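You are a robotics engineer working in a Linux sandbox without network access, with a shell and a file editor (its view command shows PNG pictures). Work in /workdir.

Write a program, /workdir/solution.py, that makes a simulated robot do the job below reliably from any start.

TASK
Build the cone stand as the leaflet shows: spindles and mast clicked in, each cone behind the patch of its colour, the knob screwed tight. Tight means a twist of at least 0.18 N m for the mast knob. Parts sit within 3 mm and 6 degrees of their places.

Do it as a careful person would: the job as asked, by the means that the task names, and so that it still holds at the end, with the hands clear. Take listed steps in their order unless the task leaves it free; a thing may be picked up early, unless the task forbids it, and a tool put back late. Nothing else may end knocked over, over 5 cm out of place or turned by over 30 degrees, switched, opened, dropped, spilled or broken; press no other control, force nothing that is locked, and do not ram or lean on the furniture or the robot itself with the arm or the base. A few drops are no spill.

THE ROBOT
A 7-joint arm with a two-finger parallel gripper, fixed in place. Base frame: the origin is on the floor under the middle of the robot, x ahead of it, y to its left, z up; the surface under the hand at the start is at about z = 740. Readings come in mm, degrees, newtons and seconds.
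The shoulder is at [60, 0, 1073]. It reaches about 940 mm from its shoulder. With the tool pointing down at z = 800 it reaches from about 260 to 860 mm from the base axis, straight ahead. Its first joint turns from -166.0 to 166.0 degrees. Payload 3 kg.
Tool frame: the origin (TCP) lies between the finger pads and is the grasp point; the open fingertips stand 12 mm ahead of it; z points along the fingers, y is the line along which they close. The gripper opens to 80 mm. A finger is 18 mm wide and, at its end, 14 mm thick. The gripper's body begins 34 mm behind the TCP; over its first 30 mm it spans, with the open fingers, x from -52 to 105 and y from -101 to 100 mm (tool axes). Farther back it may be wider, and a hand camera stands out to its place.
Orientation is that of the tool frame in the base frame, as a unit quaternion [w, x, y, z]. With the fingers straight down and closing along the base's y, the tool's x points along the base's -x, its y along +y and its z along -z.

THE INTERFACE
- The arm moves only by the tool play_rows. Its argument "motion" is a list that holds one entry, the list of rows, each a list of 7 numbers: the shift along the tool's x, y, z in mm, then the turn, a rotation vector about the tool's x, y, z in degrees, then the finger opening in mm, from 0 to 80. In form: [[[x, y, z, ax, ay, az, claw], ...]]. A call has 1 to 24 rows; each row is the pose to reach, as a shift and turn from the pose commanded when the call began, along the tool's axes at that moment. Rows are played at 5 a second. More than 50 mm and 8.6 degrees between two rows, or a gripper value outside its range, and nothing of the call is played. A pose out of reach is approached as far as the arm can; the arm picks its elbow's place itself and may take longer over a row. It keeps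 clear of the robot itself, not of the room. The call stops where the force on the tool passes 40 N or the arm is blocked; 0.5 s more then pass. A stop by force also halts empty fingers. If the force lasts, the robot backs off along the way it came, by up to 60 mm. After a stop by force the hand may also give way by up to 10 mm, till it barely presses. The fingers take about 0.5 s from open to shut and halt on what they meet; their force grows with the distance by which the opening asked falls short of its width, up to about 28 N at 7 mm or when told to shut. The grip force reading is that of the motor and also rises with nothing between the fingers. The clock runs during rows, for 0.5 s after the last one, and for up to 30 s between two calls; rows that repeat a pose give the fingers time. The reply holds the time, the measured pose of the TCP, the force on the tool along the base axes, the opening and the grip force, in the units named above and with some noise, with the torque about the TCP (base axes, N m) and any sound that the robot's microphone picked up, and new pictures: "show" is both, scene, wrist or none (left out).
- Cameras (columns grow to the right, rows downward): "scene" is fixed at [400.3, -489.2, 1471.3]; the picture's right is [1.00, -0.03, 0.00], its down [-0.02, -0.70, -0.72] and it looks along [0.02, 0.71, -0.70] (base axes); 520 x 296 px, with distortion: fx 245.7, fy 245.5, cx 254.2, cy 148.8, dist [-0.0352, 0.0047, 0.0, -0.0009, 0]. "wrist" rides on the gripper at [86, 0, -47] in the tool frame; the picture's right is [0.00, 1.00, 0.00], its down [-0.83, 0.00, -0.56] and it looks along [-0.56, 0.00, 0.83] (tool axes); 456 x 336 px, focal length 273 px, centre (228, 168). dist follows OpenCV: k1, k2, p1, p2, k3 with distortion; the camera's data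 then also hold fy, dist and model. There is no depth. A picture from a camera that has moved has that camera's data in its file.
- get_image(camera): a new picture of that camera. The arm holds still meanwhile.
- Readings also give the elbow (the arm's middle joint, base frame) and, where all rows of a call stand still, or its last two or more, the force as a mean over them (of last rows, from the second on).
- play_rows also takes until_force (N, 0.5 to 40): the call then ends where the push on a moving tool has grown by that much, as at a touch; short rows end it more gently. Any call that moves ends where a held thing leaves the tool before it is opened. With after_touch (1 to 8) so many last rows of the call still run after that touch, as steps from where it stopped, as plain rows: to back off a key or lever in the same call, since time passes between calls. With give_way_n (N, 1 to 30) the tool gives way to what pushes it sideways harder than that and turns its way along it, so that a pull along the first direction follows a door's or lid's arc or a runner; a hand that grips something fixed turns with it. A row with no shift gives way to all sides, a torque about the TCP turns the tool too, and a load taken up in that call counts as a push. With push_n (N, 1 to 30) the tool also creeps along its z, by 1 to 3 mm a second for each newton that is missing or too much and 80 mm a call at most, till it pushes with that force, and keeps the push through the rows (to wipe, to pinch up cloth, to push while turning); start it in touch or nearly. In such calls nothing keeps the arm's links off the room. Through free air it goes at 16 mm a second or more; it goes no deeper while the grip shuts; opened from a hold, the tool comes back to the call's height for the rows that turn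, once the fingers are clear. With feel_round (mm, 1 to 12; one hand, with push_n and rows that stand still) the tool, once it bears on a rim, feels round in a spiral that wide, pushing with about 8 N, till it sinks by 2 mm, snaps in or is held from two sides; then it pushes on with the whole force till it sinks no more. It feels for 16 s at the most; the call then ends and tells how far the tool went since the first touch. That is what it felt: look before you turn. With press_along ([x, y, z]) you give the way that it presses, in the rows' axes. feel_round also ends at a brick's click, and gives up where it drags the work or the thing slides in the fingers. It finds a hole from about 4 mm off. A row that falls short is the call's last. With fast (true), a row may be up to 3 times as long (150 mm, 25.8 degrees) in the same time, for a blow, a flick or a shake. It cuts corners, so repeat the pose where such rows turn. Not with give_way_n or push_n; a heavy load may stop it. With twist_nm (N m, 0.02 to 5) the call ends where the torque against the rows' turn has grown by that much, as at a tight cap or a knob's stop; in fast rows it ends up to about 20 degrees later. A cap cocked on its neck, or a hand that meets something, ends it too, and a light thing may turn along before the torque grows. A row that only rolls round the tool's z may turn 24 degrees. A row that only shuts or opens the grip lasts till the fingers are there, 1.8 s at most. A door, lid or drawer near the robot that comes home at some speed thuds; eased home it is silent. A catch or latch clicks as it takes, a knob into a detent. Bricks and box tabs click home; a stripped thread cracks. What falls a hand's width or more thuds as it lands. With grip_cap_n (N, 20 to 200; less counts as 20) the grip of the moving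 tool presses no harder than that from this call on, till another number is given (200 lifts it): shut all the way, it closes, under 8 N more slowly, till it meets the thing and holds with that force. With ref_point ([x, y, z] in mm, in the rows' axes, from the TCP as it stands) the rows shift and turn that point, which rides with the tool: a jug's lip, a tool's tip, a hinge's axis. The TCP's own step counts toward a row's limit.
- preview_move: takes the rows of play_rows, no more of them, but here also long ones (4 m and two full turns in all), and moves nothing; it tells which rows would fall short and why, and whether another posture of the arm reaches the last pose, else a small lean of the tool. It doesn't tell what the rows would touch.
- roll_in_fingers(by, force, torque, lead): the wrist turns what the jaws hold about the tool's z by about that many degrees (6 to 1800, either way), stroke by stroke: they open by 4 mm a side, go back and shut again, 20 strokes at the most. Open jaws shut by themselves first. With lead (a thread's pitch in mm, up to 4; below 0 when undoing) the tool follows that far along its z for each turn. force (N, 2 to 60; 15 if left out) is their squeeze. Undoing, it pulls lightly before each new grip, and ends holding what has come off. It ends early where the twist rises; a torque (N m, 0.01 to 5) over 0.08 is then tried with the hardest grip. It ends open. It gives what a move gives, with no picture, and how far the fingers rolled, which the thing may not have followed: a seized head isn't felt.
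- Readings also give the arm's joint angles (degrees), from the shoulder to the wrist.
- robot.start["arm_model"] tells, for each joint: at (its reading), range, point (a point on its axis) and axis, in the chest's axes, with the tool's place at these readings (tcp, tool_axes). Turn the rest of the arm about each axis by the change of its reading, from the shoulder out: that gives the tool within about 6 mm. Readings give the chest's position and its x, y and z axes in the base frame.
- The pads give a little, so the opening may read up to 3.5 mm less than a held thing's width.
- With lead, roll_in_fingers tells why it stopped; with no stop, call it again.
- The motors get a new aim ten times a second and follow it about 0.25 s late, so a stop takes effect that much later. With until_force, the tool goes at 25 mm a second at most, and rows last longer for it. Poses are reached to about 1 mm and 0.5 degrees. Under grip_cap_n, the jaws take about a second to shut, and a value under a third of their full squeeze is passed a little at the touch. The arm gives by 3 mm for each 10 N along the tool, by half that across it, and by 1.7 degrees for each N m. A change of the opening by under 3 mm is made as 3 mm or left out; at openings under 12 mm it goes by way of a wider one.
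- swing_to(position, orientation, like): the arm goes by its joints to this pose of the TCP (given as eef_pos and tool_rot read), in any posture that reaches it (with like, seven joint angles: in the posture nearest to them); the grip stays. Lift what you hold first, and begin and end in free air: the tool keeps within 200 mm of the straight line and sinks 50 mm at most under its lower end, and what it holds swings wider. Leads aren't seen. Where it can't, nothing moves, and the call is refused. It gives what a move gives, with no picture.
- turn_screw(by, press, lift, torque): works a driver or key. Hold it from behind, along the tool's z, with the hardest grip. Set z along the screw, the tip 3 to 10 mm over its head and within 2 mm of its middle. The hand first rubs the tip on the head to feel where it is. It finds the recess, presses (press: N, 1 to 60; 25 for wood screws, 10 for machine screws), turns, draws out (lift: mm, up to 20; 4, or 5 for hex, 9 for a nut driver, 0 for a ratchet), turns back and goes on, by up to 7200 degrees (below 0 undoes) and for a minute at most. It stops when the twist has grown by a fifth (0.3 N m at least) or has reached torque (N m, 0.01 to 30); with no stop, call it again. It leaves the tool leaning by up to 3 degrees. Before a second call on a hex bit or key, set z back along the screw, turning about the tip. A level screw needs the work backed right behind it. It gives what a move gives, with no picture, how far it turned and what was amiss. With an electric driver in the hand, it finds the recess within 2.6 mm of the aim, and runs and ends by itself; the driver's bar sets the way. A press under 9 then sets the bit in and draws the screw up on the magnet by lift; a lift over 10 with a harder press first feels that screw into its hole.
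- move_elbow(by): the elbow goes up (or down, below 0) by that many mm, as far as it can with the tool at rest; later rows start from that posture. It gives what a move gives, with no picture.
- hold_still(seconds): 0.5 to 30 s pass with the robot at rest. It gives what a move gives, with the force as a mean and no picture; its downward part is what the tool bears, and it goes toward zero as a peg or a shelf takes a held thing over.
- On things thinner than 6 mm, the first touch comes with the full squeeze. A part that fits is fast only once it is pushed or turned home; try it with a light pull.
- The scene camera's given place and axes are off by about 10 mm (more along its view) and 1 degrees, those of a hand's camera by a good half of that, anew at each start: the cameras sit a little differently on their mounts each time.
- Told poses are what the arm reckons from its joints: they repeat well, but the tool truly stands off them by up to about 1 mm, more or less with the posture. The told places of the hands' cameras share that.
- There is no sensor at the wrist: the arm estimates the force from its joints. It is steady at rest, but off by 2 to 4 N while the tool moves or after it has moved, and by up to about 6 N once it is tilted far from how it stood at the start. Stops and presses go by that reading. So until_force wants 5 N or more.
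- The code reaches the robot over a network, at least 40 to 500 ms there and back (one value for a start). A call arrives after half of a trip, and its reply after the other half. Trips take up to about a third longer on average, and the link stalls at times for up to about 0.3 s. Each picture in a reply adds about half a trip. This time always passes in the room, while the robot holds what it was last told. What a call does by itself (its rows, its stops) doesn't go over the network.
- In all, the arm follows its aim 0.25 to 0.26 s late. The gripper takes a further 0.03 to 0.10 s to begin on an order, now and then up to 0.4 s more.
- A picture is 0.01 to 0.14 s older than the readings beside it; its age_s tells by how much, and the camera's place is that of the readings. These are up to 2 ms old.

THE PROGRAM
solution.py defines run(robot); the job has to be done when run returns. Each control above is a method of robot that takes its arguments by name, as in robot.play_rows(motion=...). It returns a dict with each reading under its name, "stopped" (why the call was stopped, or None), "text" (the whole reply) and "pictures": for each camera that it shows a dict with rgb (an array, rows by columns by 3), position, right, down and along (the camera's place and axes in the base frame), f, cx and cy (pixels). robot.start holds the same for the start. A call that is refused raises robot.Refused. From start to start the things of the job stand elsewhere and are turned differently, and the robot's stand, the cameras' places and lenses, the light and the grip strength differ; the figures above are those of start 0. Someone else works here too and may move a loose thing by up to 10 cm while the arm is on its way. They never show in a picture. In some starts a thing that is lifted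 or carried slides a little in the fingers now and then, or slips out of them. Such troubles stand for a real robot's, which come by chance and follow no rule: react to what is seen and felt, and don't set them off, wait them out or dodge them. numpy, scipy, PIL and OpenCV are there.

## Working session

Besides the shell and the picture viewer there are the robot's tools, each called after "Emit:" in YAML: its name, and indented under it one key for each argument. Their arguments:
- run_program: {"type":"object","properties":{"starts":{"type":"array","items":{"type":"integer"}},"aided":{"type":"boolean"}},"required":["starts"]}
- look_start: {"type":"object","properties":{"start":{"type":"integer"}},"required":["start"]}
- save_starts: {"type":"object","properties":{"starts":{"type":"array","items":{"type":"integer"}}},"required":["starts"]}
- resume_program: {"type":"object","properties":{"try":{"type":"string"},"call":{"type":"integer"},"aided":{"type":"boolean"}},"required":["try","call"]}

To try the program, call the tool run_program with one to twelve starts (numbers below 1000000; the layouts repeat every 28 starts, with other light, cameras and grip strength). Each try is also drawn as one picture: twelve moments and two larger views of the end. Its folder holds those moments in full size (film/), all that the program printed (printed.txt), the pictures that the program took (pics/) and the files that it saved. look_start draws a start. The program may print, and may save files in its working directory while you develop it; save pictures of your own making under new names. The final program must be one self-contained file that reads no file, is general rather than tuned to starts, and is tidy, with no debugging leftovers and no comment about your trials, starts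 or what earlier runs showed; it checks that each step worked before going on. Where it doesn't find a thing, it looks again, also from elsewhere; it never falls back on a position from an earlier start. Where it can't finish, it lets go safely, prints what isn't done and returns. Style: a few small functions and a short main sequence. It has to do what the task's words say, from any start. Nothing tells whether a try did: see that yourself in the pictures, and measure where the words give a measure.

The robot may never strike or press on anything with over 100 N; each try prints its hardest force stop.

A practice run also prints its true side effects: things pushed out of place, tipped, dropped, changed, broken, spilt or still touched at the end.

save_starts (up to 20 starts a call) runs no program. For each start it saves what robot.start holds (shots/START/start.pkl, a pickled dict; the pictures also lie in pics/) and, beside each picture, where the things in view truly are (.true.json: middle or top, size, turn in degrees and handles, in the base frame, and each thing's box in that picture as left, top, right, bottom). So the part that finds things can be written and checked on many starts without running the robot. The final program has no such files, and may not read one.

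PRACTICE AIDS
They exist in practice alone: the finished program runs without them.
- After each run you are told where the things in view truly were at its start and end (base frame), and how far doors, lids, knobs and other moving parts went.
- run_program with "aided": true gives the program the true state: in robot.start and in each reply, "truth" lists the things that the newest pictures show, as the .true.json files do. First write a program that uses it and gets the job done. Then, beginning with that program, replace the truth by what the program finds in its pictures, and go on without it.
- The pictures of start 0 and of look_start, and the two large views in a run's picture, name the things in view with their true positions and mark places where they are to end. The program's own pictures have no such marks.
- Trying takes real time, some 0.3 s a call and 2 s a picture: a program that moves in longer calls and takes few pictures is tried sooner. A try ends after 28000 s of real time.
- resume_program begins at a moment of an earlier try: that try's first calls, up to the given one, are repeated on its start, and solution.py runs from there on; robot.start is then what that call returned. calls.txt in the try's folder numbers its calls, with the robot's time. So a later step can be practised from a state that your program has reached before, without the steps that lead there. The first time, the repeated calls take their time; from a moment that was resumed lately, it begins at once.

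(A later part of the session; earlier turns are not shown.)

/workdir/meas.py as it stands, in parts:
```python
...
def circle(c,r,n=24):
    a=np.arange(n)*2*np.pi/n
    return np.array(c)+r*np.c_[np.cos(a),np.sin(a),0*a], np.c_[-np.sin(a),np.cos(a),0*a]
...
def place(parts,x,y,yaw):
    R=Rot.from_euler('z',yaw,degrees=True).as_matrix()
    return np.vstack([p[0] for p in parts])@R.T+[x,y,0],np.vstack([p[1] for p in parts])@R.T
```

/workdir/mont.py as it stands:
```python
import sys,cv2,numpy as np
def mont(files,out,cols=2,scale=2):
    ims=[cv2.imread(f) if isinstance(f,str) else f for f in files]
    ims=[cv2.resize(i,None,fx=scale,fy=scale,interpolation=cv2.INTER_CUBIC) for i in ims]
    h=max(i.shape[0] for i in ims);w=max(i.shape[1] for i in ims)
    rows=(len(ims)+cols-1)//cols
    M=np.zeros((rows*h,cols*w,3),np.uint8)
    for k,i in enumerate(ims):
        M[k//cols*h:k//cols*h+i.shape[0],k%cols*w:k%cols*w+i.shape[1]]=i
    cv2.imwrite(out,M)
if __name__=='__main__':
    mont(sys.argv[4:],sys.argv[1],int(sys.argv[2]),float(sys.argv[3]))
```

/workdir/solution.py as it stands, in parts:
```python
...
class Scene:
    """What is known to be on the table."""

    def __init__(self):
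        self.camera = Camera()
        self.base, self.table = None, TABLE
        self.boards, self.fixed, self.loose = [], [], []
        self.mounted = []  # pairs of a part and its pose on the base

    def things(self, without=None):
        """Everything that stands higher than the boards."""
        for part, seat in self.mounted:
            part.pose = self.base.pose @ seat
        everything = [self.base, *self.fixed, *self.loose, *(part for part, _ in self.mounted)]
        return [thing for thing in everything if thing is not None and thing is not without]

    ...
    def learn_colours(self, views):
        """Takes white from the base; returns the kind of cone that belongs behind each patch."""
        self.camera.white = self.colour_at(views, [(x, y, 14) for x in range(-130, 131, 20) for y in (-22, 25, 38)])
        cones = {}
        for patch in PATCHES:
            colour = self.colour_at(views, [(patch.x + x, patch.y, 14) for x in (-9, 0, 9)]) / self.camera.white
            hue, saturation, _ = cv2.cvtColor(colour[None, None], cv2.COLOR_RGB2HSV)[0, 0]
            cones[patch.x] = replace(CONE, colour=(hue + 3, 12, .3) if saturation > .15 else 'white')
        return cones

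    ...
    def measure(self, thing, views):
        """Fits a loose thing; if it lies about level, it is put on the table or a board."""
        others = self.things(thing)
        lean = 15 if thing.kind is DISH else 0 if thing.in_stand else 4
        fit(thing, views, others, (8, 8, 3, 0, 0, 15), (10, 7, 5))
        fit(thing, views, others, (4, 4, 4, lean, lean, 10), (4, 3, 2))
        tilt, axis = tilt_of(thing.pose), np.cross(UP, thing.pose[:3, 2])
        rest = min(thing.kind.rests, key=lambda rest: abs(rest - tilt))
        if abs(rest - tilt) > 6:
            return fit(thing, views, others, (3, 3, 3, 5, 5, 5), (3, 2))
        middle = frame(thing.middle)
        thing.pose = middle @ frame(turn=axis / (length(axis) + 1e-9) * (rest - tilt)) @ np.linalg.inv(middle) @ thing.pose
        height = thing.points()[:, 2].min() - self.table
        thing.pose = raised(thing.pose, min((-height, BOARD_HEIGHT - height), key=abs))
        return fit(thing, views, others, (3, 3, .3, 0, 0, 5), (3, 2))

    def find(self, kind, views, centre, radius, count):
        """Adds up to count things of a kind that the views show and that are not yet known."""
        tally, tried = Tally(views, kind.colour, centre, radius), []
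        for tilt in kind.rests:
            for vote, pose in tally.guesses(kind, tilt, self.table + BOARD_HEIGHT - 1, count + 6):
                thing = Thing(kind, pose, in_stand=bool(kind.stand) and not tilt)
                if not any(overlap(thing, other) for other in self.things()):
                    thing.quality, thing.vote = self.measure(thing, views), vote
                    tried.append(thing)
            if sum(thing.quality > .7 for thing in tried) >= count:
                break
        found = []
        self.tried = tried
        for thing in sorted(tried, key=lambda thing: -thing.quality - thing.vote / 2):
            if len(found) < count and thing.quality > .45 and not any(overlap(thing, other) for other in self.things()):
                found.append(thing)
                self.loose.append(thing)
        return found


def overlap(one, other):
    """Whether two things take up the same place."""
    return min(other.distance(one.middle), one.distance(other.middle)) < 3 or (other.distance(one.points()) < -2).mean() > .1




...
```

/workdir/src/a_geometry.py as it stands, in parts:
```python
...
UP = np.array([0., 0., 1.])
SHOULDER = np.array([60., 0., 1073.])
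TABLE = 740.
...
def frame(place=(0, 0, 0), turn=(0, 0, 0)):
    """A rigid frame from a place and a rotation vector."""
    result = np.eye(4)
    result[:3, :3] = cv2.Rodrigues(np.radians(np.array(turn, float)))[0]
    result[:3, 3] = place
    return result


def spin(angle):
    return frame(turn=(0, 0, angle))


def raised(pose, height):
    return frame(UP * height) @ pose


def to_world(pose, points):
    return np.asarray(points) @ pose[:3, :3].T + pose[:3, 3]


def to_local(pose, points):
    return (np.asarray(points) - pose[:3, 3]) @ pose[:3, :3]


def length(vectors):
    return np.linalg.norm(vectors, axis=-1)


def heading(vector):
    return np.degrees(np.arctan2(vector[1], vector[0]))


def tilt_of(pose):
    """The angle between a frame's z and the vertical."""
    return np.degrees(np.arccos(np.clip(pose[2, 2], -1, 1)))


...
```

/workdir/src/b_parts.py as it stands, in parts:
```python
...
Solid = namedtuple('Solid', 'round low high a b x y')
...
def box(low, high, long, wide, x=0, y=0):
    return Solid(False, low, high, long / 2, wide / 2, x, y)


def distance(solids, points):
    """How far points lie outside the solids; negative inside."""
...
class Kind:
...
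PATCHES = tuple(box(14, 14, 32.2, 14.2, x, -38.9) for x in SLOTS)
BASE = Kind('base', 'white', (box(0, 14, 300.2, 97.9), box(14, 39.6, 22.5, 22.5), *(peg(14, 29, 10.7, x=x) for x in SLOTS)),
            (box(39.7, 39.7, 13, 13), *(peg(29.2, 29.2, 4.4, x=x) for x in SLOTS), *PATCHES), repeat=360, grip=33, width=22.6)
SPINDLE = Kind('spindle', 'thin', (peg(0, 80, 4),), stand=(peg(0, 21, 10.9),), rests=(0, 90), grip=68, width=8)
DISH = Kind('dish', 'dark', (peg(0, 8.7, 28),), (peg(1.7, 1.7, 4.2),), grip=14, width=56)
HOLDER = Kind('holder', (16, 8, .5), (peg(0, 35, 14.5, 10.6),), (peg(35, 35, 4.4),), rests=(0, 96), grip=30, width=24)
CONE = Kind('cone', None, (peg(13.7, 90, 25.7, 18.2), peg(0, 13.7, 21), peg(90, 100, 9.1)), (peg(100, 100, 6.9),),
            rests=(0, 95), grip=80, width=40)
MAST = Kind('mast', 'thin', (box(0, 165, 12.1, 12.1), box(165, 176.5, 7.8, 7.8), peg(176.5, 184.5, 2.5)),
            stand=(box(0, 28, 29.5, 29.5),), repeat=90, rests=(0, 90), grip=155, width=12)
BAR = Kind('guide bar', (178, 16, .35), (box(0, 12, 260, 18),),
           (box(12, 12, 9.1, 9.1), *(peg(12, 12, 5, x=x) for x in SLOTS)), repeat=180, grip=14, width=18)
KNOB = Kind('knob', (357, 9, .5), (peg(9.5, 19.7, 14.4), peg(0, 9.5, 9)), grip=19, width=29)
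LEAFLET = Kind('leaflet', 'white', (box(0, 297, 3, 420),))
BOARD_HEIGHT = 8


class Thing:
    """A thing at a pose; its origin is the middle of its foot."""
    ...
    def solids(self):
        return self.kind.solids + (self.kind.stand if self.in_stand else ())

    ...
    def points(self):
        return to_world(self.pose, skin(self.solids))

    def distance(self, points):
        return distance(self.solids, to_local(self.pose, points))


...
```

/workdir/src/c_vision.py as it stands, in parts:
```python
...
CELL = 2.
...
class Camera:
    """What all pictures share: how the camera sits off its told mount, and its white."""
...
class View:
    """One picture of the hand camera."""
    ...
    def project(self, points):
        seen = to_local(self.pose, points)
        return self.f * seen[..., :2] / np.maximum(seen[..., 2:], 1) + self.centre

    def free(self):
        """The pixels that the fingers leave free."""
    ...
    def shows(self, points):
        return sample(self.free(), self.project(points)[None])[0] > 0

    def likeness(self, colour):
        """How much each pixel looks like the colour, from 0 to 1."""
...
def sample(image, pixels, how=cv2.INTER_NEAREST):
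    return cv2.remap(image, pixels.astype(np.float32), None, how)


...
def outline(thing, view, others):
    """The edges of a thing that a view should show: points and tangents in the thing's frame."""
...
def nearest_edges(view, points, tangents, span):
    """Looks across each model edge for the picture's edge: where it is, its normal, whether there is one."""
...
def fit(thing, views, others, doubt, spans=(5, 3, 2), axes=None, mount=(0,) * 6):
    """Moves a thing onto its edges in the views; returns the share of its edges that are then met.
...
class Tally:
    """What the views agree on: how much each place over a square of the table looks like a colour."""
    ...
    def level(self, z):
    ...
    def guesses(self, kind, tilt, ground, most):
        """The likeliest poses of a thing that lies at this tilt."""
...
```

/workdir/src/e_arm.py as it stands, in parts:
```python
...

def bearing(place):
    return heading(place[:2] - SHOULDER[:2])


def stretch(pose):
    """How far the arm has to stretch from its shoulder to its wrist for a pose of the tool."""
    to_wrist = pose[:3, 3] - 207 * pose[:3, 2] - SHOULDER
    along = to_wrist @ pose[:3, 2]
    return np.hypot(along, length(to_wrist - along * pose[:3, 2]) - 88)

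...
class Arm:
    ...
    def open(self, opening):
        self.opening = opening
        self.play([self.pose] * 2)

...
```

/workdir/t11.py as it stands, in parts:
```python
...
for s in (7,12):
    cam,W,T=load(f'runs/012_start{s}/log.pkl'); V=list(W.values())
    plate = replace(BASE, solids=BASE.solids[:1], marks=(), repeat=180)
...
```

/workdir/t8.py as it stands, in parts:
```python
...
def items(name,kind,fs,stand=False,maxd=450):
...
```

View /workdir/v/a.png

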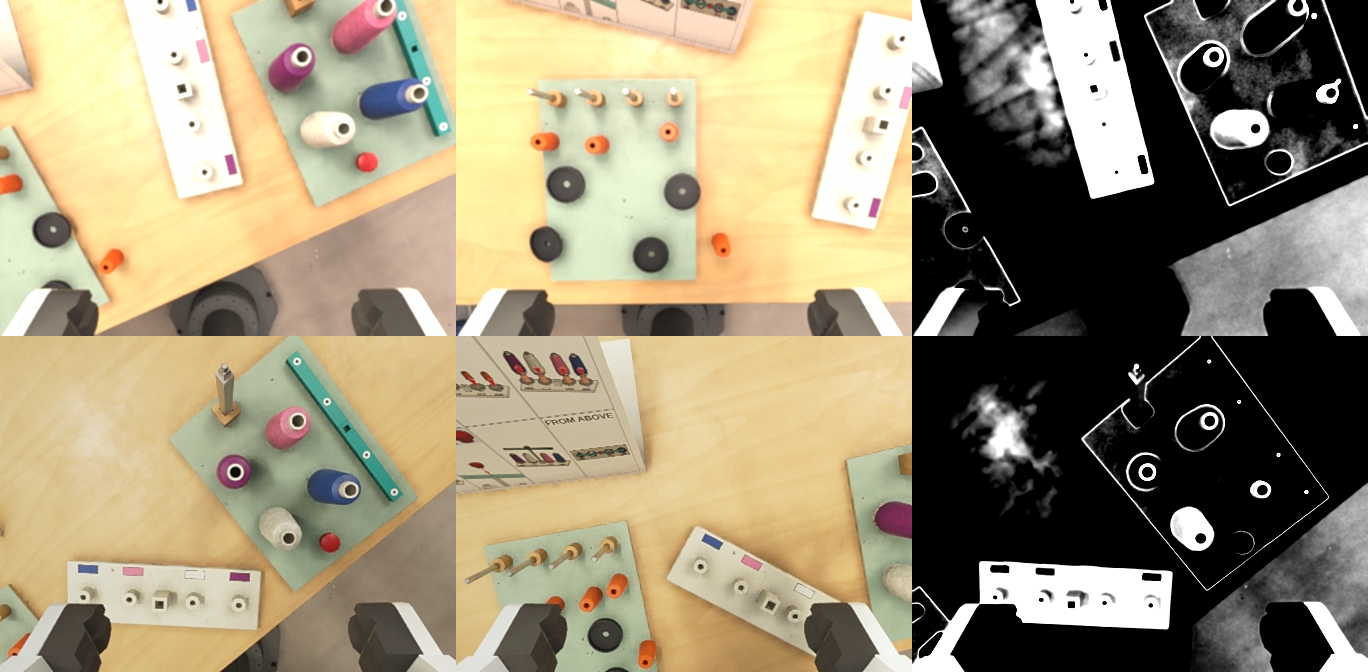

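```bash
cd /workdir && cat > src/d_scene.py <<'E'


# ---------------------------------------------------------------- the scene

BASE_DOUBT = (10, 10, 5, 0, 0, 5)
MOUNT_DOUBT = (6, 6, 6, 1, 1, 1)


def colours_at(views, spots):
    """The colours of spots in all views that show them, each with its brightest channel at one."""
    colours = np.concatenate([sample(view.image, view.project(spots)[None])[0][view.shows(spots)] for view in views])
    if not len(colours):
        return np.ones((1, 3), np.float32)
    colours = colours[colours.max(1) <= max(250, np.percentile(colours.max(1), 20))]
    return colours / (colours.max(1, keepdims=True) + 1e-3)


def overlap(one, other):
    """Whether two things take up the same place."""
    return min(other.distance(one.middle), one.distance(other.middle)) < 3 or (other.distance(one.points()) < -2).mean() > .1


def turned_about_middle(thing, turn):
    return frame(thing.middle, turn) @ frame(-thing.middle) @ thing.pose


class Scene:
    """What is known to be on the table."""

    def __init__(self):
        self.camera = Camera()
        self.base, self.table = None, TABLE
        self.boards, self.fixed, self.loose = [], [], []
        self.mounted = []  # pairs of a part and its pose on the base

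    def things(self, without=None):
        """Everything that stands higher than the boards."""
        for part, seat in self.mounted:
            part.pose = self.base.pose @ seat
        everything = [self.base, *self.fixed, *self.loose, *(part for part, _ in self.mounted)]
        return [thing for thing in everything if thing is not None and thing is not without]

    def ground(self, points, margin=0):
        """The height of the table or the board under points."""
        flat = points * (1, 1, 0) + UP * (self.table + BOARD_HEIGHT / 2)
        on_board = np.any([board.distance(flat) < margin for board in self.boards], axis=0)
        return self.table + BOARD_HEIGHT * on_board

    def find_base(self, views, centre, radius, mount=(0,) * 6):
        """Finds the plate by its outline, and by its patches which way round it stands."""
        plate, error = replace(BASE, solids=BASE.solids[:1], marks=(), repeat=180), self.camera.error
        patches = [(patch.x, patch.y, patch.high) for patch in PATCHES]
        for _, pose in Tally(views, 'white', centre, radius).guesses(plate, 0, self.table, 3):
            base = Thing(plate, pose)
            fit(base, views, self.things(self.base), BASE_DOUBT, (20, 14, 10, 7, 5), mount=mount)
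            ways = base.pose, base.pose @ spin(180)
            base = Thing(BASE, min(ways, key=lambda way: colours_at(views, to_world(way, patches)).min(1).mean()))
            if fit(base, views, self.things(self.base), BASE_DOUBT, (5, 3, 2, 2), mount=mount) > .4:
                self.base = base
                return True
            self.camera.error = error
        return False

    def learn_colours(self, views):
        """Takes white from the base; returns the kind of cone that belongs behind each patch."""
        def colour(spots):
            return np.median(colours_at(views, to_world(self.base.pose, spots)), axis=0)

        self.camera.white = colour([(x, y, 14) for x in range(-130, 131, 20) for y in (-22, 25, 38)])
        cones = {}
        for patch in PATCHES:
            paint = colour([(patch.x + x, patch.y, 14) for x in (-9, 0, 9)]) / self.camera.white
            hue, saturation, _ = cv2.cvtColor(paint[None, None], cv2.COLOR_RGB2HSV)[0, 0]
            cones[patch.x] = replace(CONE, colour=(hue + 3, 12, .3) if saturation > .15 else 'white')
        return cones

    def find_boards(self, views, radius):
        tally = Tally(views, 'board', self.base.middle, radius)
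        green = (tally.level(self.table + BOARD_HEIGHT) > .4).astype(np.uint8)
        green = cv2.morphologyEx(green, cv2.MORPH_OPEN, np.ones((4, 4)))
        for contour in cv2.findContours(green, cv2.RETR_EXTERNAL, cv2.CHAIN_APPROX_NONE)[0]:
            middle, size, yaw = cv2.minAreaRect(contour)
            if cv2.contourArea(contour) * CELL ** 2 > 15000:
                kind = Kind('board', 'board', (box(0, BOARD_HEIGHT, *(CELL * np.array(size))),))
                self.boards.append(Thing(kind, frame((*(tally.corner + CELL * np.array(middle)), self.table), (0, 0, yaw))))

    def find_leaflet(self, views, radius):
        """Finds the leaflet, a white sheet that leans back, so that the hand can keep off it."""
        tally, best = Tally(views, 'white', self.base.middle, radius), .35
        heights = np.array([15, 60, 105, 150])
        levels = [cv2.resize(tally.level(self.table + z), None, fx=.25, fy=.25, interpolation=cv2.INTER_AREA) for z in heights]
        cells = np.arange(-33, 34) * 4 * CELL
        grid = np.stack(np.meshgrid(cells, cells, heights), -1)
        for yaw in bearing(self.base.middle) + np.arange(-60, 91, 3):
            lean = spin(yaw) @ frame(turn=(0, 30, 0))
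            behind, across, _ = np.moveaxis(to_local(lean, grid), -1, 0)
            sheet = (abs(behind) < 10) & (abs(across) < 205)
            around = (abs(behind) < 10) & (abs(abs(across) - 230) < 15) | (abs(behind + 35) < 10) & (abs(across) < 205) & (heights < 30)
            kernel = (sheet / sheet.sum() - around / around.sum()).astype(np.float32)
            score = sum(cv2.filter2D(level, -1, kernel[..., k]) for k, level in enumerate(levels))
            _, top, _, cell = cv2.minMaxLoc(score)
            leaflet = Thing(LEAFLET, frame((*(tally.corner + 4 * CELL * (np.array(cell) + .4)), self.table)) @ lean)
            if top > best and not any(overlap(thing, leaflet) for thing in (self.base, *self.loose)):
                best, self.fixed = top, [leaflet]
        return best

    def measure(self, thing, views):
        """Fits a loose thing; if it lies about level, it is put on the table or a board."""
        others = self.things(thing)
        lean = 15 if thing.kind is DISH else 0 if thing.in_stand else 4
        fit(thing, views, others, (8, 8, 3, 0, 0, 15), (10, 7, 5))
        fit(thing, views, others, (4, 4, 4, lean, lean, 10), (4, 3, 2))
        tilt, axis = tilt_of(thing.pose), np.cross(UP, thing.pose[:3, 2])
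        rest = min(thing.kind.rests, key=lambda rest: abs(rest - tilt))
        if abs(rest - tilt) > 6:
            return fit(thing, views, others, (3, 3, 3, 5, 5, 5), (3, 2))
        thing.pose = turned_about_middle(thing, axis / (length(axis) + 1e-9) * (rest - tilt))
        height = thing.points()[:, 2].min() - self.table
        thing.pose = raised(thing.pose, min((-height, BOARD_HEIGHT - height), key=abs))
        return fit(thing, views, others, (3, 3, .3, 0, 0, 5), (3, 2))

    def refine(self, thing, views):
        """Measures a thing from several beginnings, and keeps the best."""
        starts = [thing.pose]
        for angle in range(0, 360, 60):
            way = spin(angle)[:3, 0]
            if thing.kind is DISH:
                starts.append(frame(thing.middle, 15 * way) @ frame(thing.middle * (0, 0, 0) - UP * 4.4))
            elif thing.in_stand:
                starts.append(frame(7 * way) @ thing.pose)
        results = []
        for thing.pose in starts:
            results.append((self.measure(thing, views), thing.pose))
        quality, thing.pose = max(results, key=lambda result: result[0])
        return quality

    def find(self, kind, views, centre, radius, count):
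        """Adds up to count things of a kind that the views show and that are not yet known."""
        tally, tried = Tally(views, kind.colour, centre, radius), []
        for tilt in kind.rests:
            for vote, pose in tally.guesses(kind, tilt, self.table + BOARD_HEIGHT - 1, count + 6):
                thing = Thing(kind, pose, in_stand=bool(kind.stand) and not tilt)
                on_board = self.ground(thing.middle) > self.table
                if (on_board or not thing.in_stand) and not any(overlap(thing, other) for other in self.things()):
                    tried.append((self.measure(thing, views), vote, thing))
            if sum(quality > .7 for quality, _, _ in tried) >= count:
                break
        found = []
        self.tried = tried
        for quality, vote, thing in sorted(tried, key=lambda entry: -entry[0] - entry[1] / 2):
            if len(found) < count and quality > .35 and not any(overlap(thing, other) for other in self.things()):
                thing.vote, thing.quality = vote, self.refine(thing, views)
                if thing.quality > .5:
                    found.append(thing)
                    self.loose.append(thing)
        return found
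E
cat > off.py <<'E'
import pickle,glob,sys,time
exec(''.join(open(f).read() for f in sorted(glob.glob('src/[a-z]_*.py'))))
from mont import mont
np.set_printoptions(precision=2,suppress=True,linewidth=200)
def tool_of(l):
    T=frame(l['eef_pos']); T[:3,:3]=Rotation.from_quat(np.roll(l['tool_rot'],-1)).as_matrix(); return T
def load(f):
    L=pickle.load(open(f,'rb')); cam=Camera(); T={}
    for n,r,l in L:
        for t in r.get('truth',[]): T[(t['name'],tuple(t['centre']))]=t
    return cam,{n:View(r['pictures']['wrist'],cam,tool_of(l),l['finger_gap']) for n,r,l in L},list(T.values())
def draw(v,things,others=(),sc=2):
    im=cv2.resize(v.rgb[:,:,::-1],None,fx=sc,fy=sc,interpolation=cv2.INTER_CUBIC)
    for c in cv2.findContours(v.free(),cv2.RETR_LIST,cv2.CHAIN_APPROX_SIMPLE)[0]: cv2.polylines(im,[(c*sc).astype(np.int32)],True,(255,255,0))
    for t in things:
        P=outline(t,v,[o for o in others if o is not t])[0]
        for u in v.project(to_world(t.pose,P)): cv2.circle(im,tuple(int(round(a)) for a in (u+.5)*sc-.5),1,(0,255,0),-1)
    return im
def crop(v,t,others=(),size=400,both=True):
    u=v.project(t.points()); c=(u.min(0)+u.max(0))/2; h=max((u.max(0)-u.min(0)).max()/2*1.25,12); sc=size/2/h
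    M=np.array([[sc,0,size/2-c[0]*sc],[0,sc,size/2-c[1]*sc]]); im=cv2.warpAffine(v.rgb[:,:,::-1],M,(size,size),flags=cv2.INTER_CUBIC)
    P,Tn=outline(t,v,[o for o in others if o is not t])
    if len(P):
        P=to_world(t.pose,P); e,n,ok=nearest_edges(v,P,Tn@t.pose[:3,:3].T,2)
        for u,k,o in zip(v.project(P),e,ok): cv2.circle(im,tuple(int(round(a)) for a in M@[*u,1]),1,(0,255,0) if o and length(u-k)<1 else (0,0,255),-1)
    return im
NM={'dish':'cone dish','holder':'cone holder','cone':'overlock cone','spindle':'spindle','mast':'square mast','guide bar':'thread guide bar','knob':'mast knob'}
E
cat > t5.py <<'E'
from off import *
ims=[]; OUT={}
for s in sys.argv[2:]:
    f=f'runs/012_start{s}/log.pkl'
    cam,W,T=load(f); sc=Scene(); sc.camera=cam; A=list(W.values()); t0=time.time()
    F=[v for n,v in W.items() if n[0]=='f'][-2:]; S=[v for n,v in W.items() if n[0] in 'sc']
    assert sc.find_base(F,F[-1].tool[:3,3],400,MOUNT_DOUBT)
    assert sc.find_base(S,sc.base.middle,200,MOUNT_DOUBT)
    q=fit(sc.base,A,[],BASE_DOUBT,(3,2,2),mount=MOUNT_DOUBT); sc.table=sc.base.pose[2,3]
    b=[x for x in T if 'base' in x['name']][0]
    cones=sc.learn_colours(A); print(s,'base q%.2f'%q,sc.base.middle-b['centre'],round(heading(sc.base.pose[:,0])-b['yaw'],1),cam.white,[int(c.colour[0]) if c.colour!='white' else 'w' for c in cones.values()],end=' ')
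    sc.find_boards(S,650); print('boards',[(round(2*b.solids[0].a),round(2*b.solids[0].b)) for b in sc.boards])
    for kind,n in [(c,1) for c in cones.values()]+[(MAST,1),(HOLDER,4),(SPINDLE,4),(DISH,4),(BAR,1),(KNOB,1)]:
        F=sc.find(kind,S,sc.base.middle,600,n); o=''; bad=len(F)<n
        for t in F:
            tt=[x for x in T if x['name']==NM[kind.name]]
            x=min(tt,key=lambda x:length(x['centre']-t.middle)) if tt else None
            d=t.middle-x['centre'] if x else None
            bad|= x is None or length(d)>2.2 or abs(tilt_of(t.pose)-x['tilt'])>3 or t.quality<.65
            o+=f" q{t.quality:.2f} v{t.vote:.2f} "+(f"{d.round().astype(int)} T{tilt_of(t.pose):.0f}/{x['tilt']}" if x and length(d)<30 else f'?{t.middle.round().astype(int)} T{tilt_of(t.pose):.0f}')+';'
        rej=sorted([(round(float(q),2),round(float(v),2)) for q,v,t in sc.tried if t not in F and not any(overlap(t,u) for u in F)])[-1:]
        if bad or (rej and rej[0][0]>.5): print(f'  {kind.name} {len(F)}/{n}',o,'rej',rej)
    t1=time.time(); print('  leaflet %.2f'%sc.find_leaflet(S,750),[l.pose[:2,3].round() for l in sc.fixed],round(time.time()-t1,1),'s; all',round(time.time()-t0,1))
    M=np.full((700,700,3),255,np.uint8)
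    for t in sc.boards+sc.things():
        for p in t.points(): cv2.circle(M,(int((p[0]-sc.base.middle[0])/2+350),int(350-(p[1]-sc.base.middle[1])/2)),1,(200,255,200) if t in sc.boards else (int(p[2]-740),0,0),-1)
    ims.append(M)
    pk=lambda t:(t.kind.name,t.kind.colour,t.kind.solids,t.pose,t.in_stand)
    pickle.dump(dict(base=sc.base.pose,error=cam.error,white=cam.white,boards=[tuple(map(lambda a:a,(tuple(t.solids[0]),t.pose))) for t in sc.boards],fixed=[t.pose for t in sc.fixed],loose=[(t.kind.name,t.kind.colour,t.pose,t.in_stand) for t in sc.loose],cones={x:c.colour for x,c in cones.items()}),open(f'scenes/{s}.pkl','wb'))
mont(ims,f'v/a{sys.argv[1]}.png',5,.4)
E
mkdir -p scenes; export OMP_NUM_THREADS=1 OPENBLAS_NUM_THREADS=1; (python3 t5.py 0 0 2 8 14 16 > o0.txt 2>&1 & python3 t5.py 1 17 18 20 22 25 > o1.txt 2>&1; wait); cat o0.txt o1.txt; python3 mont.py v/a.png 1 1 v/a0.png v/a1.png
```

```text
0 base q0.88 [-0.82 -0.36  1.28] -0.2 [1.   0.93 0.82] [305, 'w', 333, 228] boards [(308, 228), (308, 238)]
  mast 1/1  q0.55 v0.37 ?[950 824 756] T90; rej [(0.43, 0.35)]
  holder 4/4  q0.89 v0.80 [0 0 2] T0/0; q0.93 v0.73 [-1  0  2] T0/0; q0.93 v0.73 [ 0 -1  2] T0/0; q0.90 v0.73 [-1 -1  2] T0/0; rej []
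  dish 4/4  q0.91 v0.90 [-1  0  2] T0/0; q0.89 v0.74 [-1 -1  2] T0/0; q0.87 v0.76 [0 0 2] T0/0; q0.75 v0.80 [0 0 1] T15/16; rej [(0.35, 0.46)]
  leaflet 0.52 [array([602., 629.])] 1.0 s; all 19.8
2 base q0.89 [0.35 0.07 0.98] -0.0 [1.   0.97 0.86] [305, 'w', 332, 229] boards [(308, 229), (309, 238)]
  leaflet 0.64 [array([586., 621.])] 1.1 s; all 18.4
8 base q0.85 [-0.62  0.31  0.04] 0.5 [1.   1.   0.91] [310, 'w', 333, 227] boards [(228, 306), (238, 307)]
  spindle 4/4  q0.81 v0.49 [-1  0  0] T0/0; q0.78 v0.47 [-1  0  0] T0/0; q0.74 v0.52 [-1  1  0] T0/0; q0.76 v0.44 [-1  0  0] T0/0; rej [(0.52, 0.48)]
  leaflet 0.63 [array([-50., 798.])] 1.1 s; all 20.7
14 base q0.89 [0.9  0.02 0.83] -0.1 [1.   0.96 0.82] [313, 'w', 334, 228] boards [(307, 226), (308, 238)]
  leaflet 0.61 [array([521., 663.])] 1.1 s; all 22.2
16 base q0.90 [-0.06  0.13  1.21] 0.5 [1.   0.98 0.92] [309, 'w', 332, 227] boards [(307, 226), (307, 238)]
  mast 0/1  rej [(0.5, 0.35)]
  holder 4/4  q0.93 v0.70 [-1  0  2] T0/0; q0.87 v0.77 [-1  0  2] T96/95; q0.92 v0.69 [-1  0  2] T0/0; q0.87 v0.71 [-1  0  2] T96/95; rej [(0.4, 0.31)]
  dish 4/4  q0.92 v0.90 [-1  0  2] T0/0; q0.88 v0.85 [0 0 2] T0/0; q0.88 v0.81 [-1  0  2] T0/0; q0.83 v0.89 [-1  0  2] T0/2; rej [(0.22, 0.39)]
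  leaflet 0.65 [array([504., 655.])] 1.1 s; all 23.9
17 base q0.87 [0.43 0.37 0.47] -0.1 [1.   0.96 0.8 ] [304, 'w', 332, 228] boards [(308, 228), (309, 239)]
  mast 1/1  q0.91 v0.27 ?[944 142 841] T0; rej [(0.28, 0.27)]
  spindle 3/4  q0.84 v0.42 ?[593 496 789] T0; q0.78 v0.48 [-1  0  1] T0/0; q0.77 v0.36 ?[551 533 789] T0; rej [(0.37, 0.43)]
  knob 1/1  q0.87 v0.88 ?[755 -16 758] T0; rej [(0.43, 0.26)]
  leaflet 0.52 [array([549., 634.])] 1.1 s; all 20.9
18 base q0.87 [-0.05  0.18 -0.27] -0.3 [1.   0.95 0.81] [306, 'w', 333, 228] boards [(201, 305), (308, 228), (308, 238)]
  mast 1/1  q0.57 v0.39 ?[313 280 754] T90; rej [(0.34, 0.33)]
  spindle 4/4  q0.82 v0.44 ?[501 494 788] T0; q0.85 v0.42 ?[544 458 788] T0; q0.78 v0.51 [ 0 -1  0] T0/0; q0.82 v0.45 [-1  0  0] T0/0; rej []
  knob 1/1  q0.82 v0.80 ?[699 -59 758] T0; rej [(0.36, 0.32)]
  leaflet 0.58 [array([589., 624.])] 1.1 s; all 20.9
20 base q0.83 [ 0.35  0.22 -0.03] -0.3 [1.   0.94 0.82] [310, 'w', 333, 228] boards [(305, 226), (307, 238)]
  mast 1/1  q0.83 v0.27 ?[805 180 840] T0; rej [(0.28, 0.3)]
  spindle 4/4  q0.83 v0.50 ?[494 517 788] T0; q0.79 v0.55 [1 0 0] T0/0; q0.78 v0.57 ?[455 557 788] T0; q0.80 v0.45 [0 0 0] T0/0; rej []
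  dish 4/4  q0.87 v0.76 [0 0 1] T0/0; q0.83 v0.75 [0 0 1] T0/0; q0.72 v0.90 [0 1 1] T0/0; q0.58 v0.83 [ 1  0 -2] T9/17; rej [(0.19, 0.39)]
  knob 1/1  q0.86 v0.74 ?[646  -7 758] T0; rej [(0.22, 0.27)]
  leaflet 0.54 [array([534., 689.])] 1.2 s; all 22.3
22 base q0.89 [ 0.04  0.89 -0.51] 0.3 [1.   0.97 0.89] [308, 'w', 333, 227] boards [(308, 228), (309, 238)]
  mast 1/1  q0.94 v0.38 ?[939 216 840] T0; rej [(0.43, 0.37)]
  spindle 4/4  q0.81 v0.61 [-1  0  0] T0/0; q0.84 v0.55 ?[593 558 788] T0; q0.82 v0.52 ?[557 601 788] T0; q0.71 v0.57 [-1  1  0] T0/0; rej [(0.59, 0.46)]
  knob 1/1  q0.86 v0.85 ?[753  55 757] T0; rej [(0.32, 0.35)]
  leaflet 0.56 [array([ 351., -214.])] 1.1 s; all 22.7
25 base q0.89 [ 0.03 -0.78  0.49] -0.2 [1.   0.97 0.89] [306, 'w', 332, 228] boards [(307, 228), (308, 239)]
  mast 1/1  q0.64 v0.31 ?[1230  518  755] T90; rej [(0.4, 0.36)]
  leaflet 0.67 [array([521., 605.])] 0.9 s; all 21.9
```

View /workdir/v/a.png

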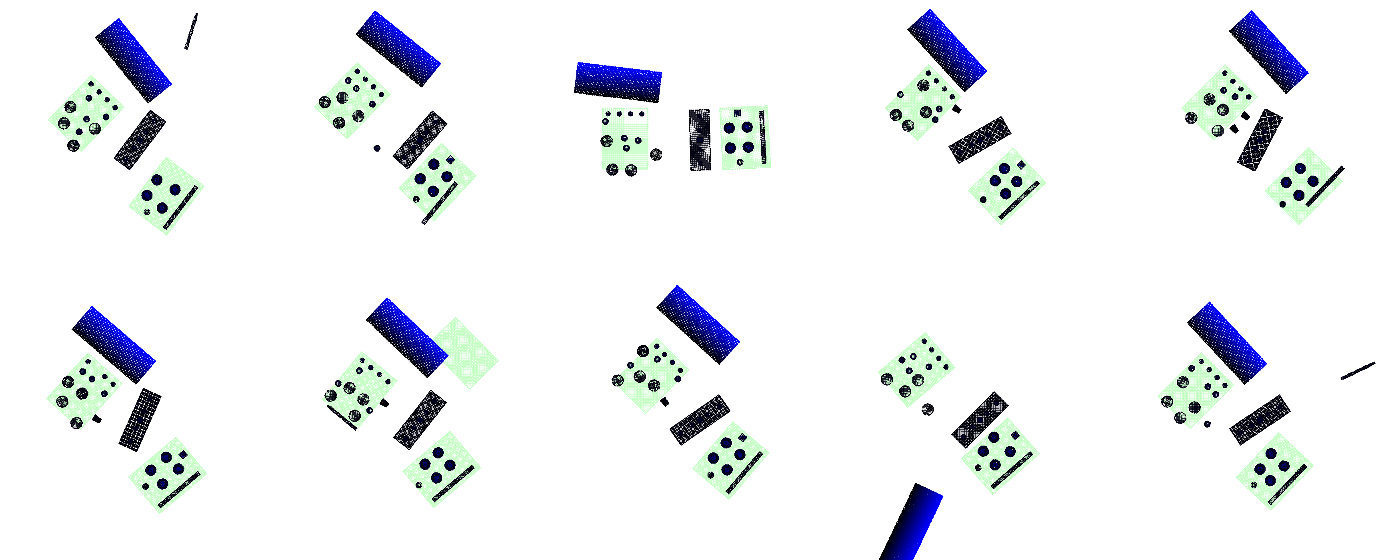

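```bash
cd /workdir && python3 - <<'E'
p='/workdir/src/d_scene.py'; s=open(p).read()
a=s.index("    def find(self, kind")
s=s[:a]+'''    def guesses(self, kind, tilt, views, centre, radius, most):
        """Things that might be there, with their votes; a part that waits upright is told by its wooden stand."""
        in_stand = bool(kind.stand) and not tilt
        sign = replace(kind, solids=kind.stand, colour=WOOD) if in_stand else kind
        for vote, pose in Tally(views, sign.colour, centre, radius).guesses(sign, tilt, self.table + BOARD_HEIGHT - 1, most):
            thing = Thing(kind, pose, in_stand)
            placed = self.ground(thing.middle) > self.table if in_stand else radius_of(thing.middle) < WORK_RADIUS
            if placed and not any(overlap(thing, other) for other in self.things()):
                yield vote, thing

    def find(self, kind, views, centre, radius, count):
        """Adds up to count things of a kind that the views show and that are not yet known."""
        tried, found = [], []
        for tilt in kind.rests:
            if sum(quality > .65 for quality, _, _ in tried) < count:
                most = count + (30 if kind.stand and not tilt else 5)
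                tried += [(self.measure(thing, views), vote, thing)
                          for vote, thing in self.guesses(kind, tilt, views, centre, radius, most)]
        self.tried = tried
        for quality, vote, thing in sorted(tried, key=lambda entry: -entry[0] - entry[1] / 2):
            if len(found) < count and quality > .35 and not any(overlap(thing, other) for other in self.things()):
                thing.vote, thing.quality = vote, self.refine(thing, views)
                if thing.quality > .5:
                    found.append(thing)
                    self.loose.append(thing)
        return found
'''
s=s.replace("MOUNT_DOUBT = (6, 6, 6, 1, 1, 1)\n","MOUNT_DOUBT = (6, 6, 6, 1, 1, 1)\nWORK_RADIUS = 980\n")
s=s.replace('''            if cv2.contourArea(contour) * CELL ** 2 > 15000:
                kind = Kind('board', 'board', (box(0, BOARD_HEIGHT, *(CELL * np.array(size))),))
                self.boards.append(Thing(kind, frame((*(tally.corner + CELL * np.array(middle)), self.table), (0, 0, yaw))))
''','''            place = np.r_[tally.corner + CELL * np.array(middle), self.table]
            if cv2.contourArea(contour) * CELL ** 2 > 15000 and radius_of(place) < WORK_RADIUS:
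                kind = Kind('board', 'board', (box(0, BOARD_HEIGHT, *(CELL * np.array(size))),))
                self.boards.append(Thing(kind, frame(place, (0, 0, yaw))))
''')
s=s.replace('''        for yaw in bearing(self.base.middle)''','''        places = tally.corner + 4 * CELL * (np.dstack(np.indices(levels[0].shape)[::-1]) + .4)
        near = np.min([length(places - thing.middle[:2]) for thing in self.things()], axis=0) < 280
        for yaw in bearing(self.base.middle)''')
s=s.replace('''            _, top, _, cell = cv2.minMaxLoc(score)
            leaflet = Thing(LEAFLET, frame((*(tally.corner + 4 * CELL * (np.array(cell) + .4)), self.table)) @ lean)
            if top > best and not any(overlap(thing, leaflet) for thing in (self.base, *self.loose)):
                best, self.fixed = top, [leaflet]
''','''            leaflet = Thing(LEAFLET, frame((*places[near][score[near].argmax()], self.table)) @ lean)
            if score[near].max() > best and not any(overlap(leaflet, thing) for thing in (self.base, *self.loose)):
                best, self.fixed = score[near].max(), [leaflet]
''')
open(p,'w').write(s)
p='/workdir/src/b_parts.py'; s=open(p).read()
s=s.replace("BOARD_HEIGHT = 8\n","BOARD_HEIGHT = 8\nWOOD = (32, 13, .25)\n")
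open(p,'w').write(s)
p='/workdir/src/e_arm.py'; s=open(p).read()
s=s.replace('''def bearing(place):
    return heading(place[:2] - SHOULDER[:2])


''','')
open(p,'w').write(s)
p='/workdir/src/a_geometry.py'; s=open(p).read()
s=s.replace('''def tilt_of(pose):''','''def bearing(place):
    return heading(place[:2] - SHOULDER[:2])


def radius_of(place):
    return length(place[:2] - SHOULDER[:2])


def tilt_of(pose):''')
open(p,'w').write(s)
p='/workdir/t5.py'; s=open(p).read()
s=s.replace("bad|= x is None or length(d)>2.2 or abs(tilt_of(t.pose)-x['tilt'])>3 or t.quality<.65","bad|= t.quality<.65 or (x is not None and length(d)<30 and (length(d)>3 or abs(tilt_of(t.pose)-x['tilt'])>3)) or (kind.stand and (not t.in_stand or t.vote<.4))")
open(p,'w').write(s)
E
export OMP_NUM_THREADS=1 OPENBLAS_NUM_THREADS=1; (python3 t5.py 0 0 2 8 14 16 > o0.txt 2>&1 & python3 t5.py 1 17 18 20 22 25 > o1.txt 2>&1; wait); cat o0.txt o1.txt
```

```text
0 base q0.88 [-0.82 -0.36  1.28] -0.2 [1.   0.93 0.82] [305, 'w', 333, 228] boards [(308, 228), (308, 238)]
Traceback (most recent call last):
  File "/workdir/t5.py", line 19, in <module>
    bad|= t.quality<.65 or (x is not None and length(d)<30 and (length(d)>3 or abs(tilt_of(t.pose)-x['tilt'])>3)) or (kind.stand and (not t.in_stand or t.vote<.4))
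TypeError: unsupported operand type(s) for |=: 'bool' and 'tuple'
17 base q0.87 [0.43 0.37 0.47] -0.1 [1.   0.96 0.8 ] [304, 'w', 332, 228] boards [(308, 228), (309, 239)]
Traceback (most recent call last):
  File "/workdir/t5.py", line 19, in <module>
    bad|= t.quality<.65 or (x is not None and length(d)<30 and (length(d)>3 or abs(tilt_of(t.pose)-x['tilt'])>3)) or (kind.stand and (not t.in_stand or t.vote<.4))
TypeError: unsupported operand type(s) for |=: 'bool' and 'tuple'
```

```bash
cd /workdir && sed -i 's/or (kind.stand and (not/or (bool(kind.stand) and (not/' t5.py; export OMP_NUM_THREADS=1 OPENBLAS_NUM_THREADS=1; (python3 t5.py 0 0 2 8 14 16 > o0.txt 2>&1 & python3 t5.py 1 17 18 20 22 25 > o1.txt 2>&1; wait); cat o0.txt o1.txt | cut -c1-220
```

```text
0 base q0.88 [-0.82 -0.36  1.28] -0.2 [1.   0.93 0.82] [305, 'w', 333, 228] boards [(308, 228), (308, 238)]
  leaflet 0.52 [array([602., 629.])] 1.2 s; all 23.8
2 base q0.89 [0.35 0.07 0.98] -0.0 [1.   0.97 0.86] [305, 'w', 332, 229] boards [(308, 229), (309, 238)]
  leaflet 0.64 [array([586., 621.])] 1.2 s; all 21.9
8 base q0.85 [-0.62  0.31  0.04] 0.5 [1.   1.   0.91] [310, 'w', 333, 227] boards [(228, 306), (238, 307)]
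  leaflet 0.63 [array([-50., 798.])] 1.3 s; all 22.3
14 base q0.89 [0.9  0.02 0.83] -0.1 [1.   0.96 0.82] [313, 'w', 334, 228] boards [(307, 226), (308, 238)]
  leaflet 0.61 [array([521., 663.])] 1.3 s; all 25.1
16 base q0.90 [-0.06  0.13  1.21] 0.5 [1.   0.98 0.92] [309, 'w', 332, 227] boards [(307, 226), (307, 238)]
  leaflet 0.65 [array([504., 655.])] 1.2 s; all 24.3
17 base q0.87 [0.43 0.37 0.47] -0.1 [1.   0.96 0.8 ] [304, 'w', 332, 228] boards [(308, 228), (309, 239)]
  leaflet 0.52 [array([549., 634.])] 1.2 s; all 25.2
18 base q0.87 [-0.05  0.18 -0.27] -0.3 [1.   0.95 0.81] [306, 'w', 333, 228] boards [(308, 228), (308, 238)]
  leaflet 0.58 [array([589., 624.])] 1.4 s; all 24.3
20 base q0.83 [ 0.35  0.22 -0.03] -0.3 [1.   0.94 0.82] [310, 'w', 333, 228] boards [(305, 226), (307, 238)]
  dish 4/4  q0.87 v0.76 [0 0 1] T0/0; q0.83 v0.75 [0 0 1] T0/0; q0.72 v0.90 [0 1 1] T0/0; q0.58 v0.83 [ 1  0 -2] T9/17; rej [(0.19, 0.39)]
  leaflet 0.54 [array([534., 689.])] 1.3 s; all 26.0
22 base q0.89 [ 0.04  0.89 -0.51] 0.3 [1.   0.97 0.89] [308, 'w', 333, 227] boards [(308, 228), (309, 238)]
  leaflet 0.40 [array([703., 298.])] 1.3 s; all 23.0
25 base q0.89 [ 0.03 -0.78  0.49] -0.2 [1.   0.97 0.89] [306, 'w', 332, 228] boards [(307, 228), (308, 239)]
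  leaflet 0.67 [array([521., 605.])] 1.0 s; all 22.2
```

```bash
cd /workdir && cat >> off.py <<'E'
KINDS={k.name:k for k in (SPINDLE,DISH,HOLDER,CONE,MAST,BAR,KNOB)}
def scene_of(s,cam=None):
    d=pickle.load(open(f'scenes/{s}.pkl','rb')); sc=Scene()
    if cam: sc.camera=cam
    sc.camera.error,sc.camera.white=d['error'],d['white']; sc.base=Thing(BASE,d['base']); sc.table=d['base'][2,3]
    sc.boards=[Thing(Kind('board','board',(Solid(*a),)),p) for a,p in d['boards']]; sc.fixed=[Thing(LEAFLET,p) for p in d['fixed']]
    sc.cones={x:replace(CONE,colour=c) for x,c in d['cones'].items()}
    sc.loose=[Thing(KINDS[n] if n!='cone' else [k for k in sc.cones.values() if k.colour==c][0],p,i) for n,c,p,i in d['loose']]
    return sc
E
cat > t12.py <<'E'
from off import *
cam,W,T=load('runs/012_start20/log.pkl'); sc=scene_of(20,cam)
d=[t for t in sc.loose if t.kind is DISH][-1]; print(d.middle,[t for t in T if t['tilt']==17])
ims=[crop(v,d,sc.things(),228) for n,v in W.items() if n[0] in 'sc' and v.shows(d.points()).mean()>.9][:6]
cam,W,T=load('runs/012_start22/log.pkl'); sc=scene_of(22,cam)
mont(ims,'v/a0.png',6,1)
mont([W['so4'].rgb[:,:,::-1],W['si1'].rgb[:,:,::-1],cv2.cvtColor((W['si1'].likeness('white')*255).astype(np.uint8),cv2.COLOR_GRAY2BGR)],'v/a1.png',3,1)
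mont(['v/a0.png','v/a1.png'],'v/a.png',1,1)
E
python3 t12.py
```

```text
[307.84 612.51 750.  ] [{'name': 'cone dish', 'centre': [307.0, 613.0, 752.0], 'size': [56.0, 56.0, 9.0], 'yaw': -141.0, 'tilt': 17, 'foot_top_z': [739.0, 765.0]}]
```

View /workdir/v/a.png

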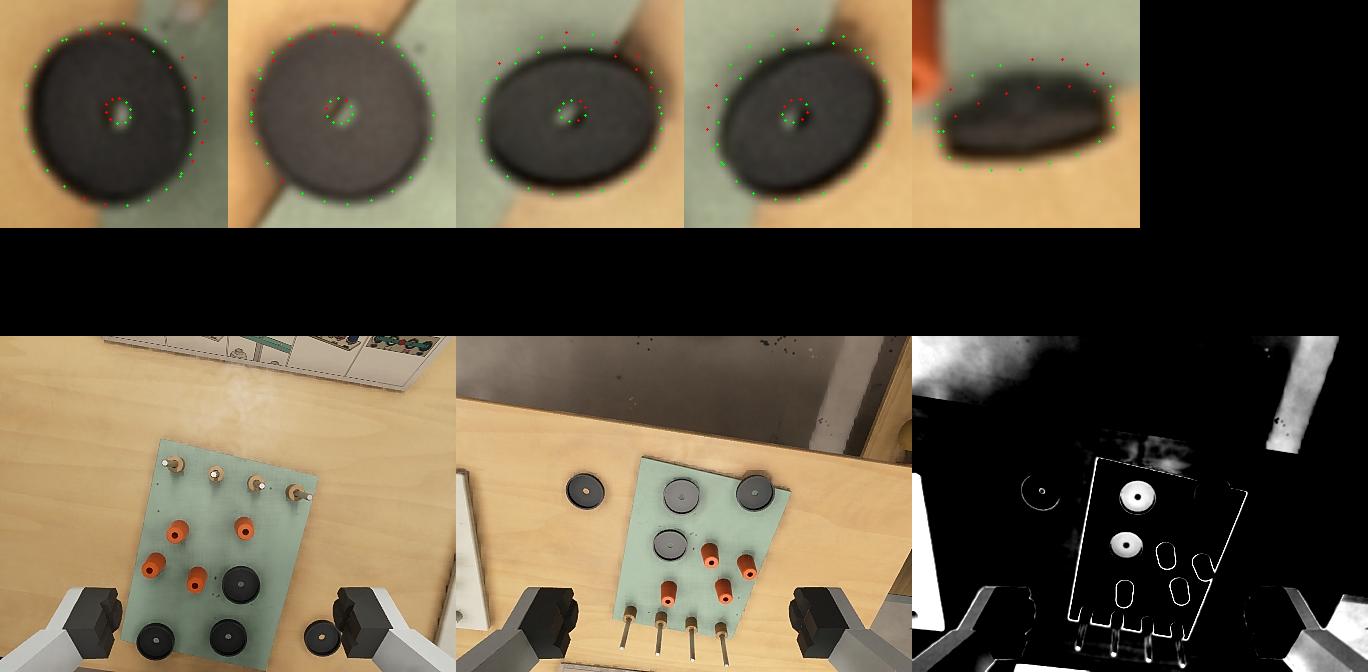

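```bash
cd /workdir && cat > t12.py <<'E'
from off import *
cam,W,T=load('runs/012_start20/log.pkl'); sc=scene_of(20,cam)
d=[t for t in sc.loose if t.kind is DISH][-1]; S=[v for n,v in W.items() if n[0] in 'sc']
m=np.array([307,613,752.5])
for a in range(0,360,30):
    d.pose=frame(m,16*spin(a)[:3,0])@frame(-UP*4.4); q0=fit(d,S,sc.things(d),(2,2,2,5,5,1),(3,2,2)); t0=tilt_of(d.pose),heading(d.pose[:,2]),d.middle
    d.pose=frame(m,16*spin(a)[:3,0])@frame(-UP*4.4); q=sc.measure(d,S); print(a,round(q0,2),np.round(t0[:2]),t0[2],'|',round(q,2),round(tilt_of(d.pose)),round(heading(d.pose[:,2])),d.middle)
E
python3 t12.py
```

```text
0 0.42 [ 13. -93.] [307.5  613.3  751.14] | 0.58 8 155 [307.93 612.59 750.14]
30 0.41 [ 13. -61.] [307.66 613.25 751.  ] | 0.55 0 -119 [307.63 613.21 752.46]
60 0.43 [ 12. -29.] [307.93 613.03 751.78] | 0.55 0 170 [307.6  613.2  752.47]
90 0.49 [ 6. 17.] [307.57 613.25 752.29] | 0.56 0 117 [307.7  613.18 752.48]
120 0.54 [10. 61.] [307.49 613.19 751.82] | 0.57 7 130 [307.93 612.69 749.91]
150 0.57 [12. 78.] [307.59 613.   751.03] | 0.55 8 120 [308.   612.79 750.23]
180 0.7 [ 16. 126.] [307.56 613.5  751.93] | 0.56 8 122 [308.09 612.77 750.24]
210 0.82 [ 17. 133.] [307.46 613.52 752.27] | 0.82 17 134 [307.51 613.53 752.18]
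240 0.82 [ 17. 135.] [307.46 613.49 752.28] | 0.59 10 159 [307.85 612.51 750.14]
270 0.61 [ 13. 167.] [307.64 612.54 750.65] | 0.59 9 160 [307.85 612.49 749.97]
300 0.54 [  10. -167.] [307.51 612.95 751.79] | 0.59 10 162 [307.83 612.44 750.05]
330 0.5 [   8. -147.] [307.46 613.17 751.87] | 0.58 9 159 [307.87 612.46 750.04]
```

```bash
cd /workdir && python3 - <<'E'
p='/workdir/src/d_scene.py'; s=open(p).read()
a=s.index("    def measure(self"); b=s.index("    def guesses(self")
s=s[:a]+'''    def measure(self, thing, views, spans=(3, 2, 2)):
        """Fits a loose thing; if it lies about level, it is put on the table or a board."""
        others, lean = self.things(thing), 0 if thing.in_stand else 5
        quality = fit(thing, views, others, (3, 3, 3, lean, lean, 10), spans)
        tilt, axis = tilt_of(thing.pose), np.cross(UP, thing.pose[:3, 2])
        rest = min(thing.kind.rests, key=lambda rest: abs(rest - tilt))
        if abs(rest - tilt) > 6:
            return quality
        thing.pose = turned_about_middle(thing, axis / (length(axis) + 1e-9) * (rest - tilt))
        height = thing.points()[:, 2].min() - self.table
        thing.pose = raised(thing.pose, min((-height, BOARD_HEIGHT - height), key=abs))
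        return fit(thing, views, others, (3, 3, .3, 0, 0, 5), (3, 2))

    def examine(self, thing, views):
        """Measures a thing from a rough guess; a dish may also lean on the edge of a board."""
        fit(thing, views, self.things(thing), (8, 8, 3, 0, 0, 15), (10, 7, 5))
        starts, results = [thing.pose], []
        if thing.kind is DISH and np.ptp(self.ground(thing.points())) > 0:
            middle = np.r_[thing.middle[:2], self.table + BOARD_HEIGHT + 4]
            starts += [frame(middle, 15 * spin(angle)[:3, 0]) @ frame(-4.4 * UP) for angle in range(0, 360, 45)]
        for thing.pose in starts:
            results.append((self.measure(thing, views), thing.pose))
        quality, thing.pose = max(results, key=lambda result: result[0])
        return quality

'''+s[b:]
s=s.replace("tried += [(self.measure(thing, views), vote, thing)","tried += [(self.examine(thing, views), vote, thing)")
s=s.replace('''            if len(found) < count and quality > .35 and not any(overlap(thing, other) for other in self.things()):
                thing.vote, thing.quality = vote, self.refine(thing, views)
                if thing.quality > .5:
                    found.append(thing)
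                    self.loose.append(thing)
''','''            if len(found) < count and quality > .5 and not any(overlap(thing, other) for other in self.things()):
                thing.vote, thing.quality = vote, quality
                found.append(thing)
                self.loose.append(thing)
''')
s=s.replace("if score[near].max() > best and not any(overlap(leaflet, thing) for thing in (self.base, *self.loose)):","if score[near].max() > best and all(leaflet.distance(thing.points()).min() > 10 for thing in (self.base, *self.loose)):")
s=s.replace("tally, best = Tally(views, 'white', self.base.middle, radius), .35","tally, best = Tally(views, 'white', self.base.middle, radius), .42")
s=s.replace('''        on_board = np.any([board.distance(flat) < margin for board in self.boards], axis=0)
''','''        on_board = np.any([board.distance(flat) < margin for board in self.boards] + [flat[..., 2] < 0], axis=0)
''')
open(p,'w').write(s)
E
export OMP_NUM_THREADS=1 OPENBLAS_NUM_THREADS=1; (python3 t5.py 0 0 2 8 14 16 > o0.txt 2>&1 & python3 t5.py 1 17 18 20 22 25 > o1.txt 2>&1; wait); cat o0.txt o1.txt | cut -c1-220 | grep -v "base q"
```

```text
  leaflet 0.52 [array([602., 629.])] 1.3 s; all 16.6
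  leaflet 0.64 [array([586., 621.])] 1.3 s; all 15.9
  leaflet 0.63 [array([-50., 798.])] 1.2 s; all 16.0
  leaflet 0.61 [array([521., 663.])] 1.2 s; all 17.4
  leaflet 0.65 [array([504., 655.])] 1.2 s; all 17.1
  leaflet 0.52 [array([549., 634.])] 1.1 s; all 17.8
  leaflet 0.58 [array([589., 624.])] 1.3 s; all 17.3
  leaflet 0.54 [array([534., 689.])] 1.2 s; all 17.2
  leaflet 0.42 [] 1.2 s; all 15.0
  leaflet 0.67 [array([521., 605.])] 1.2 s; all 15.3
```

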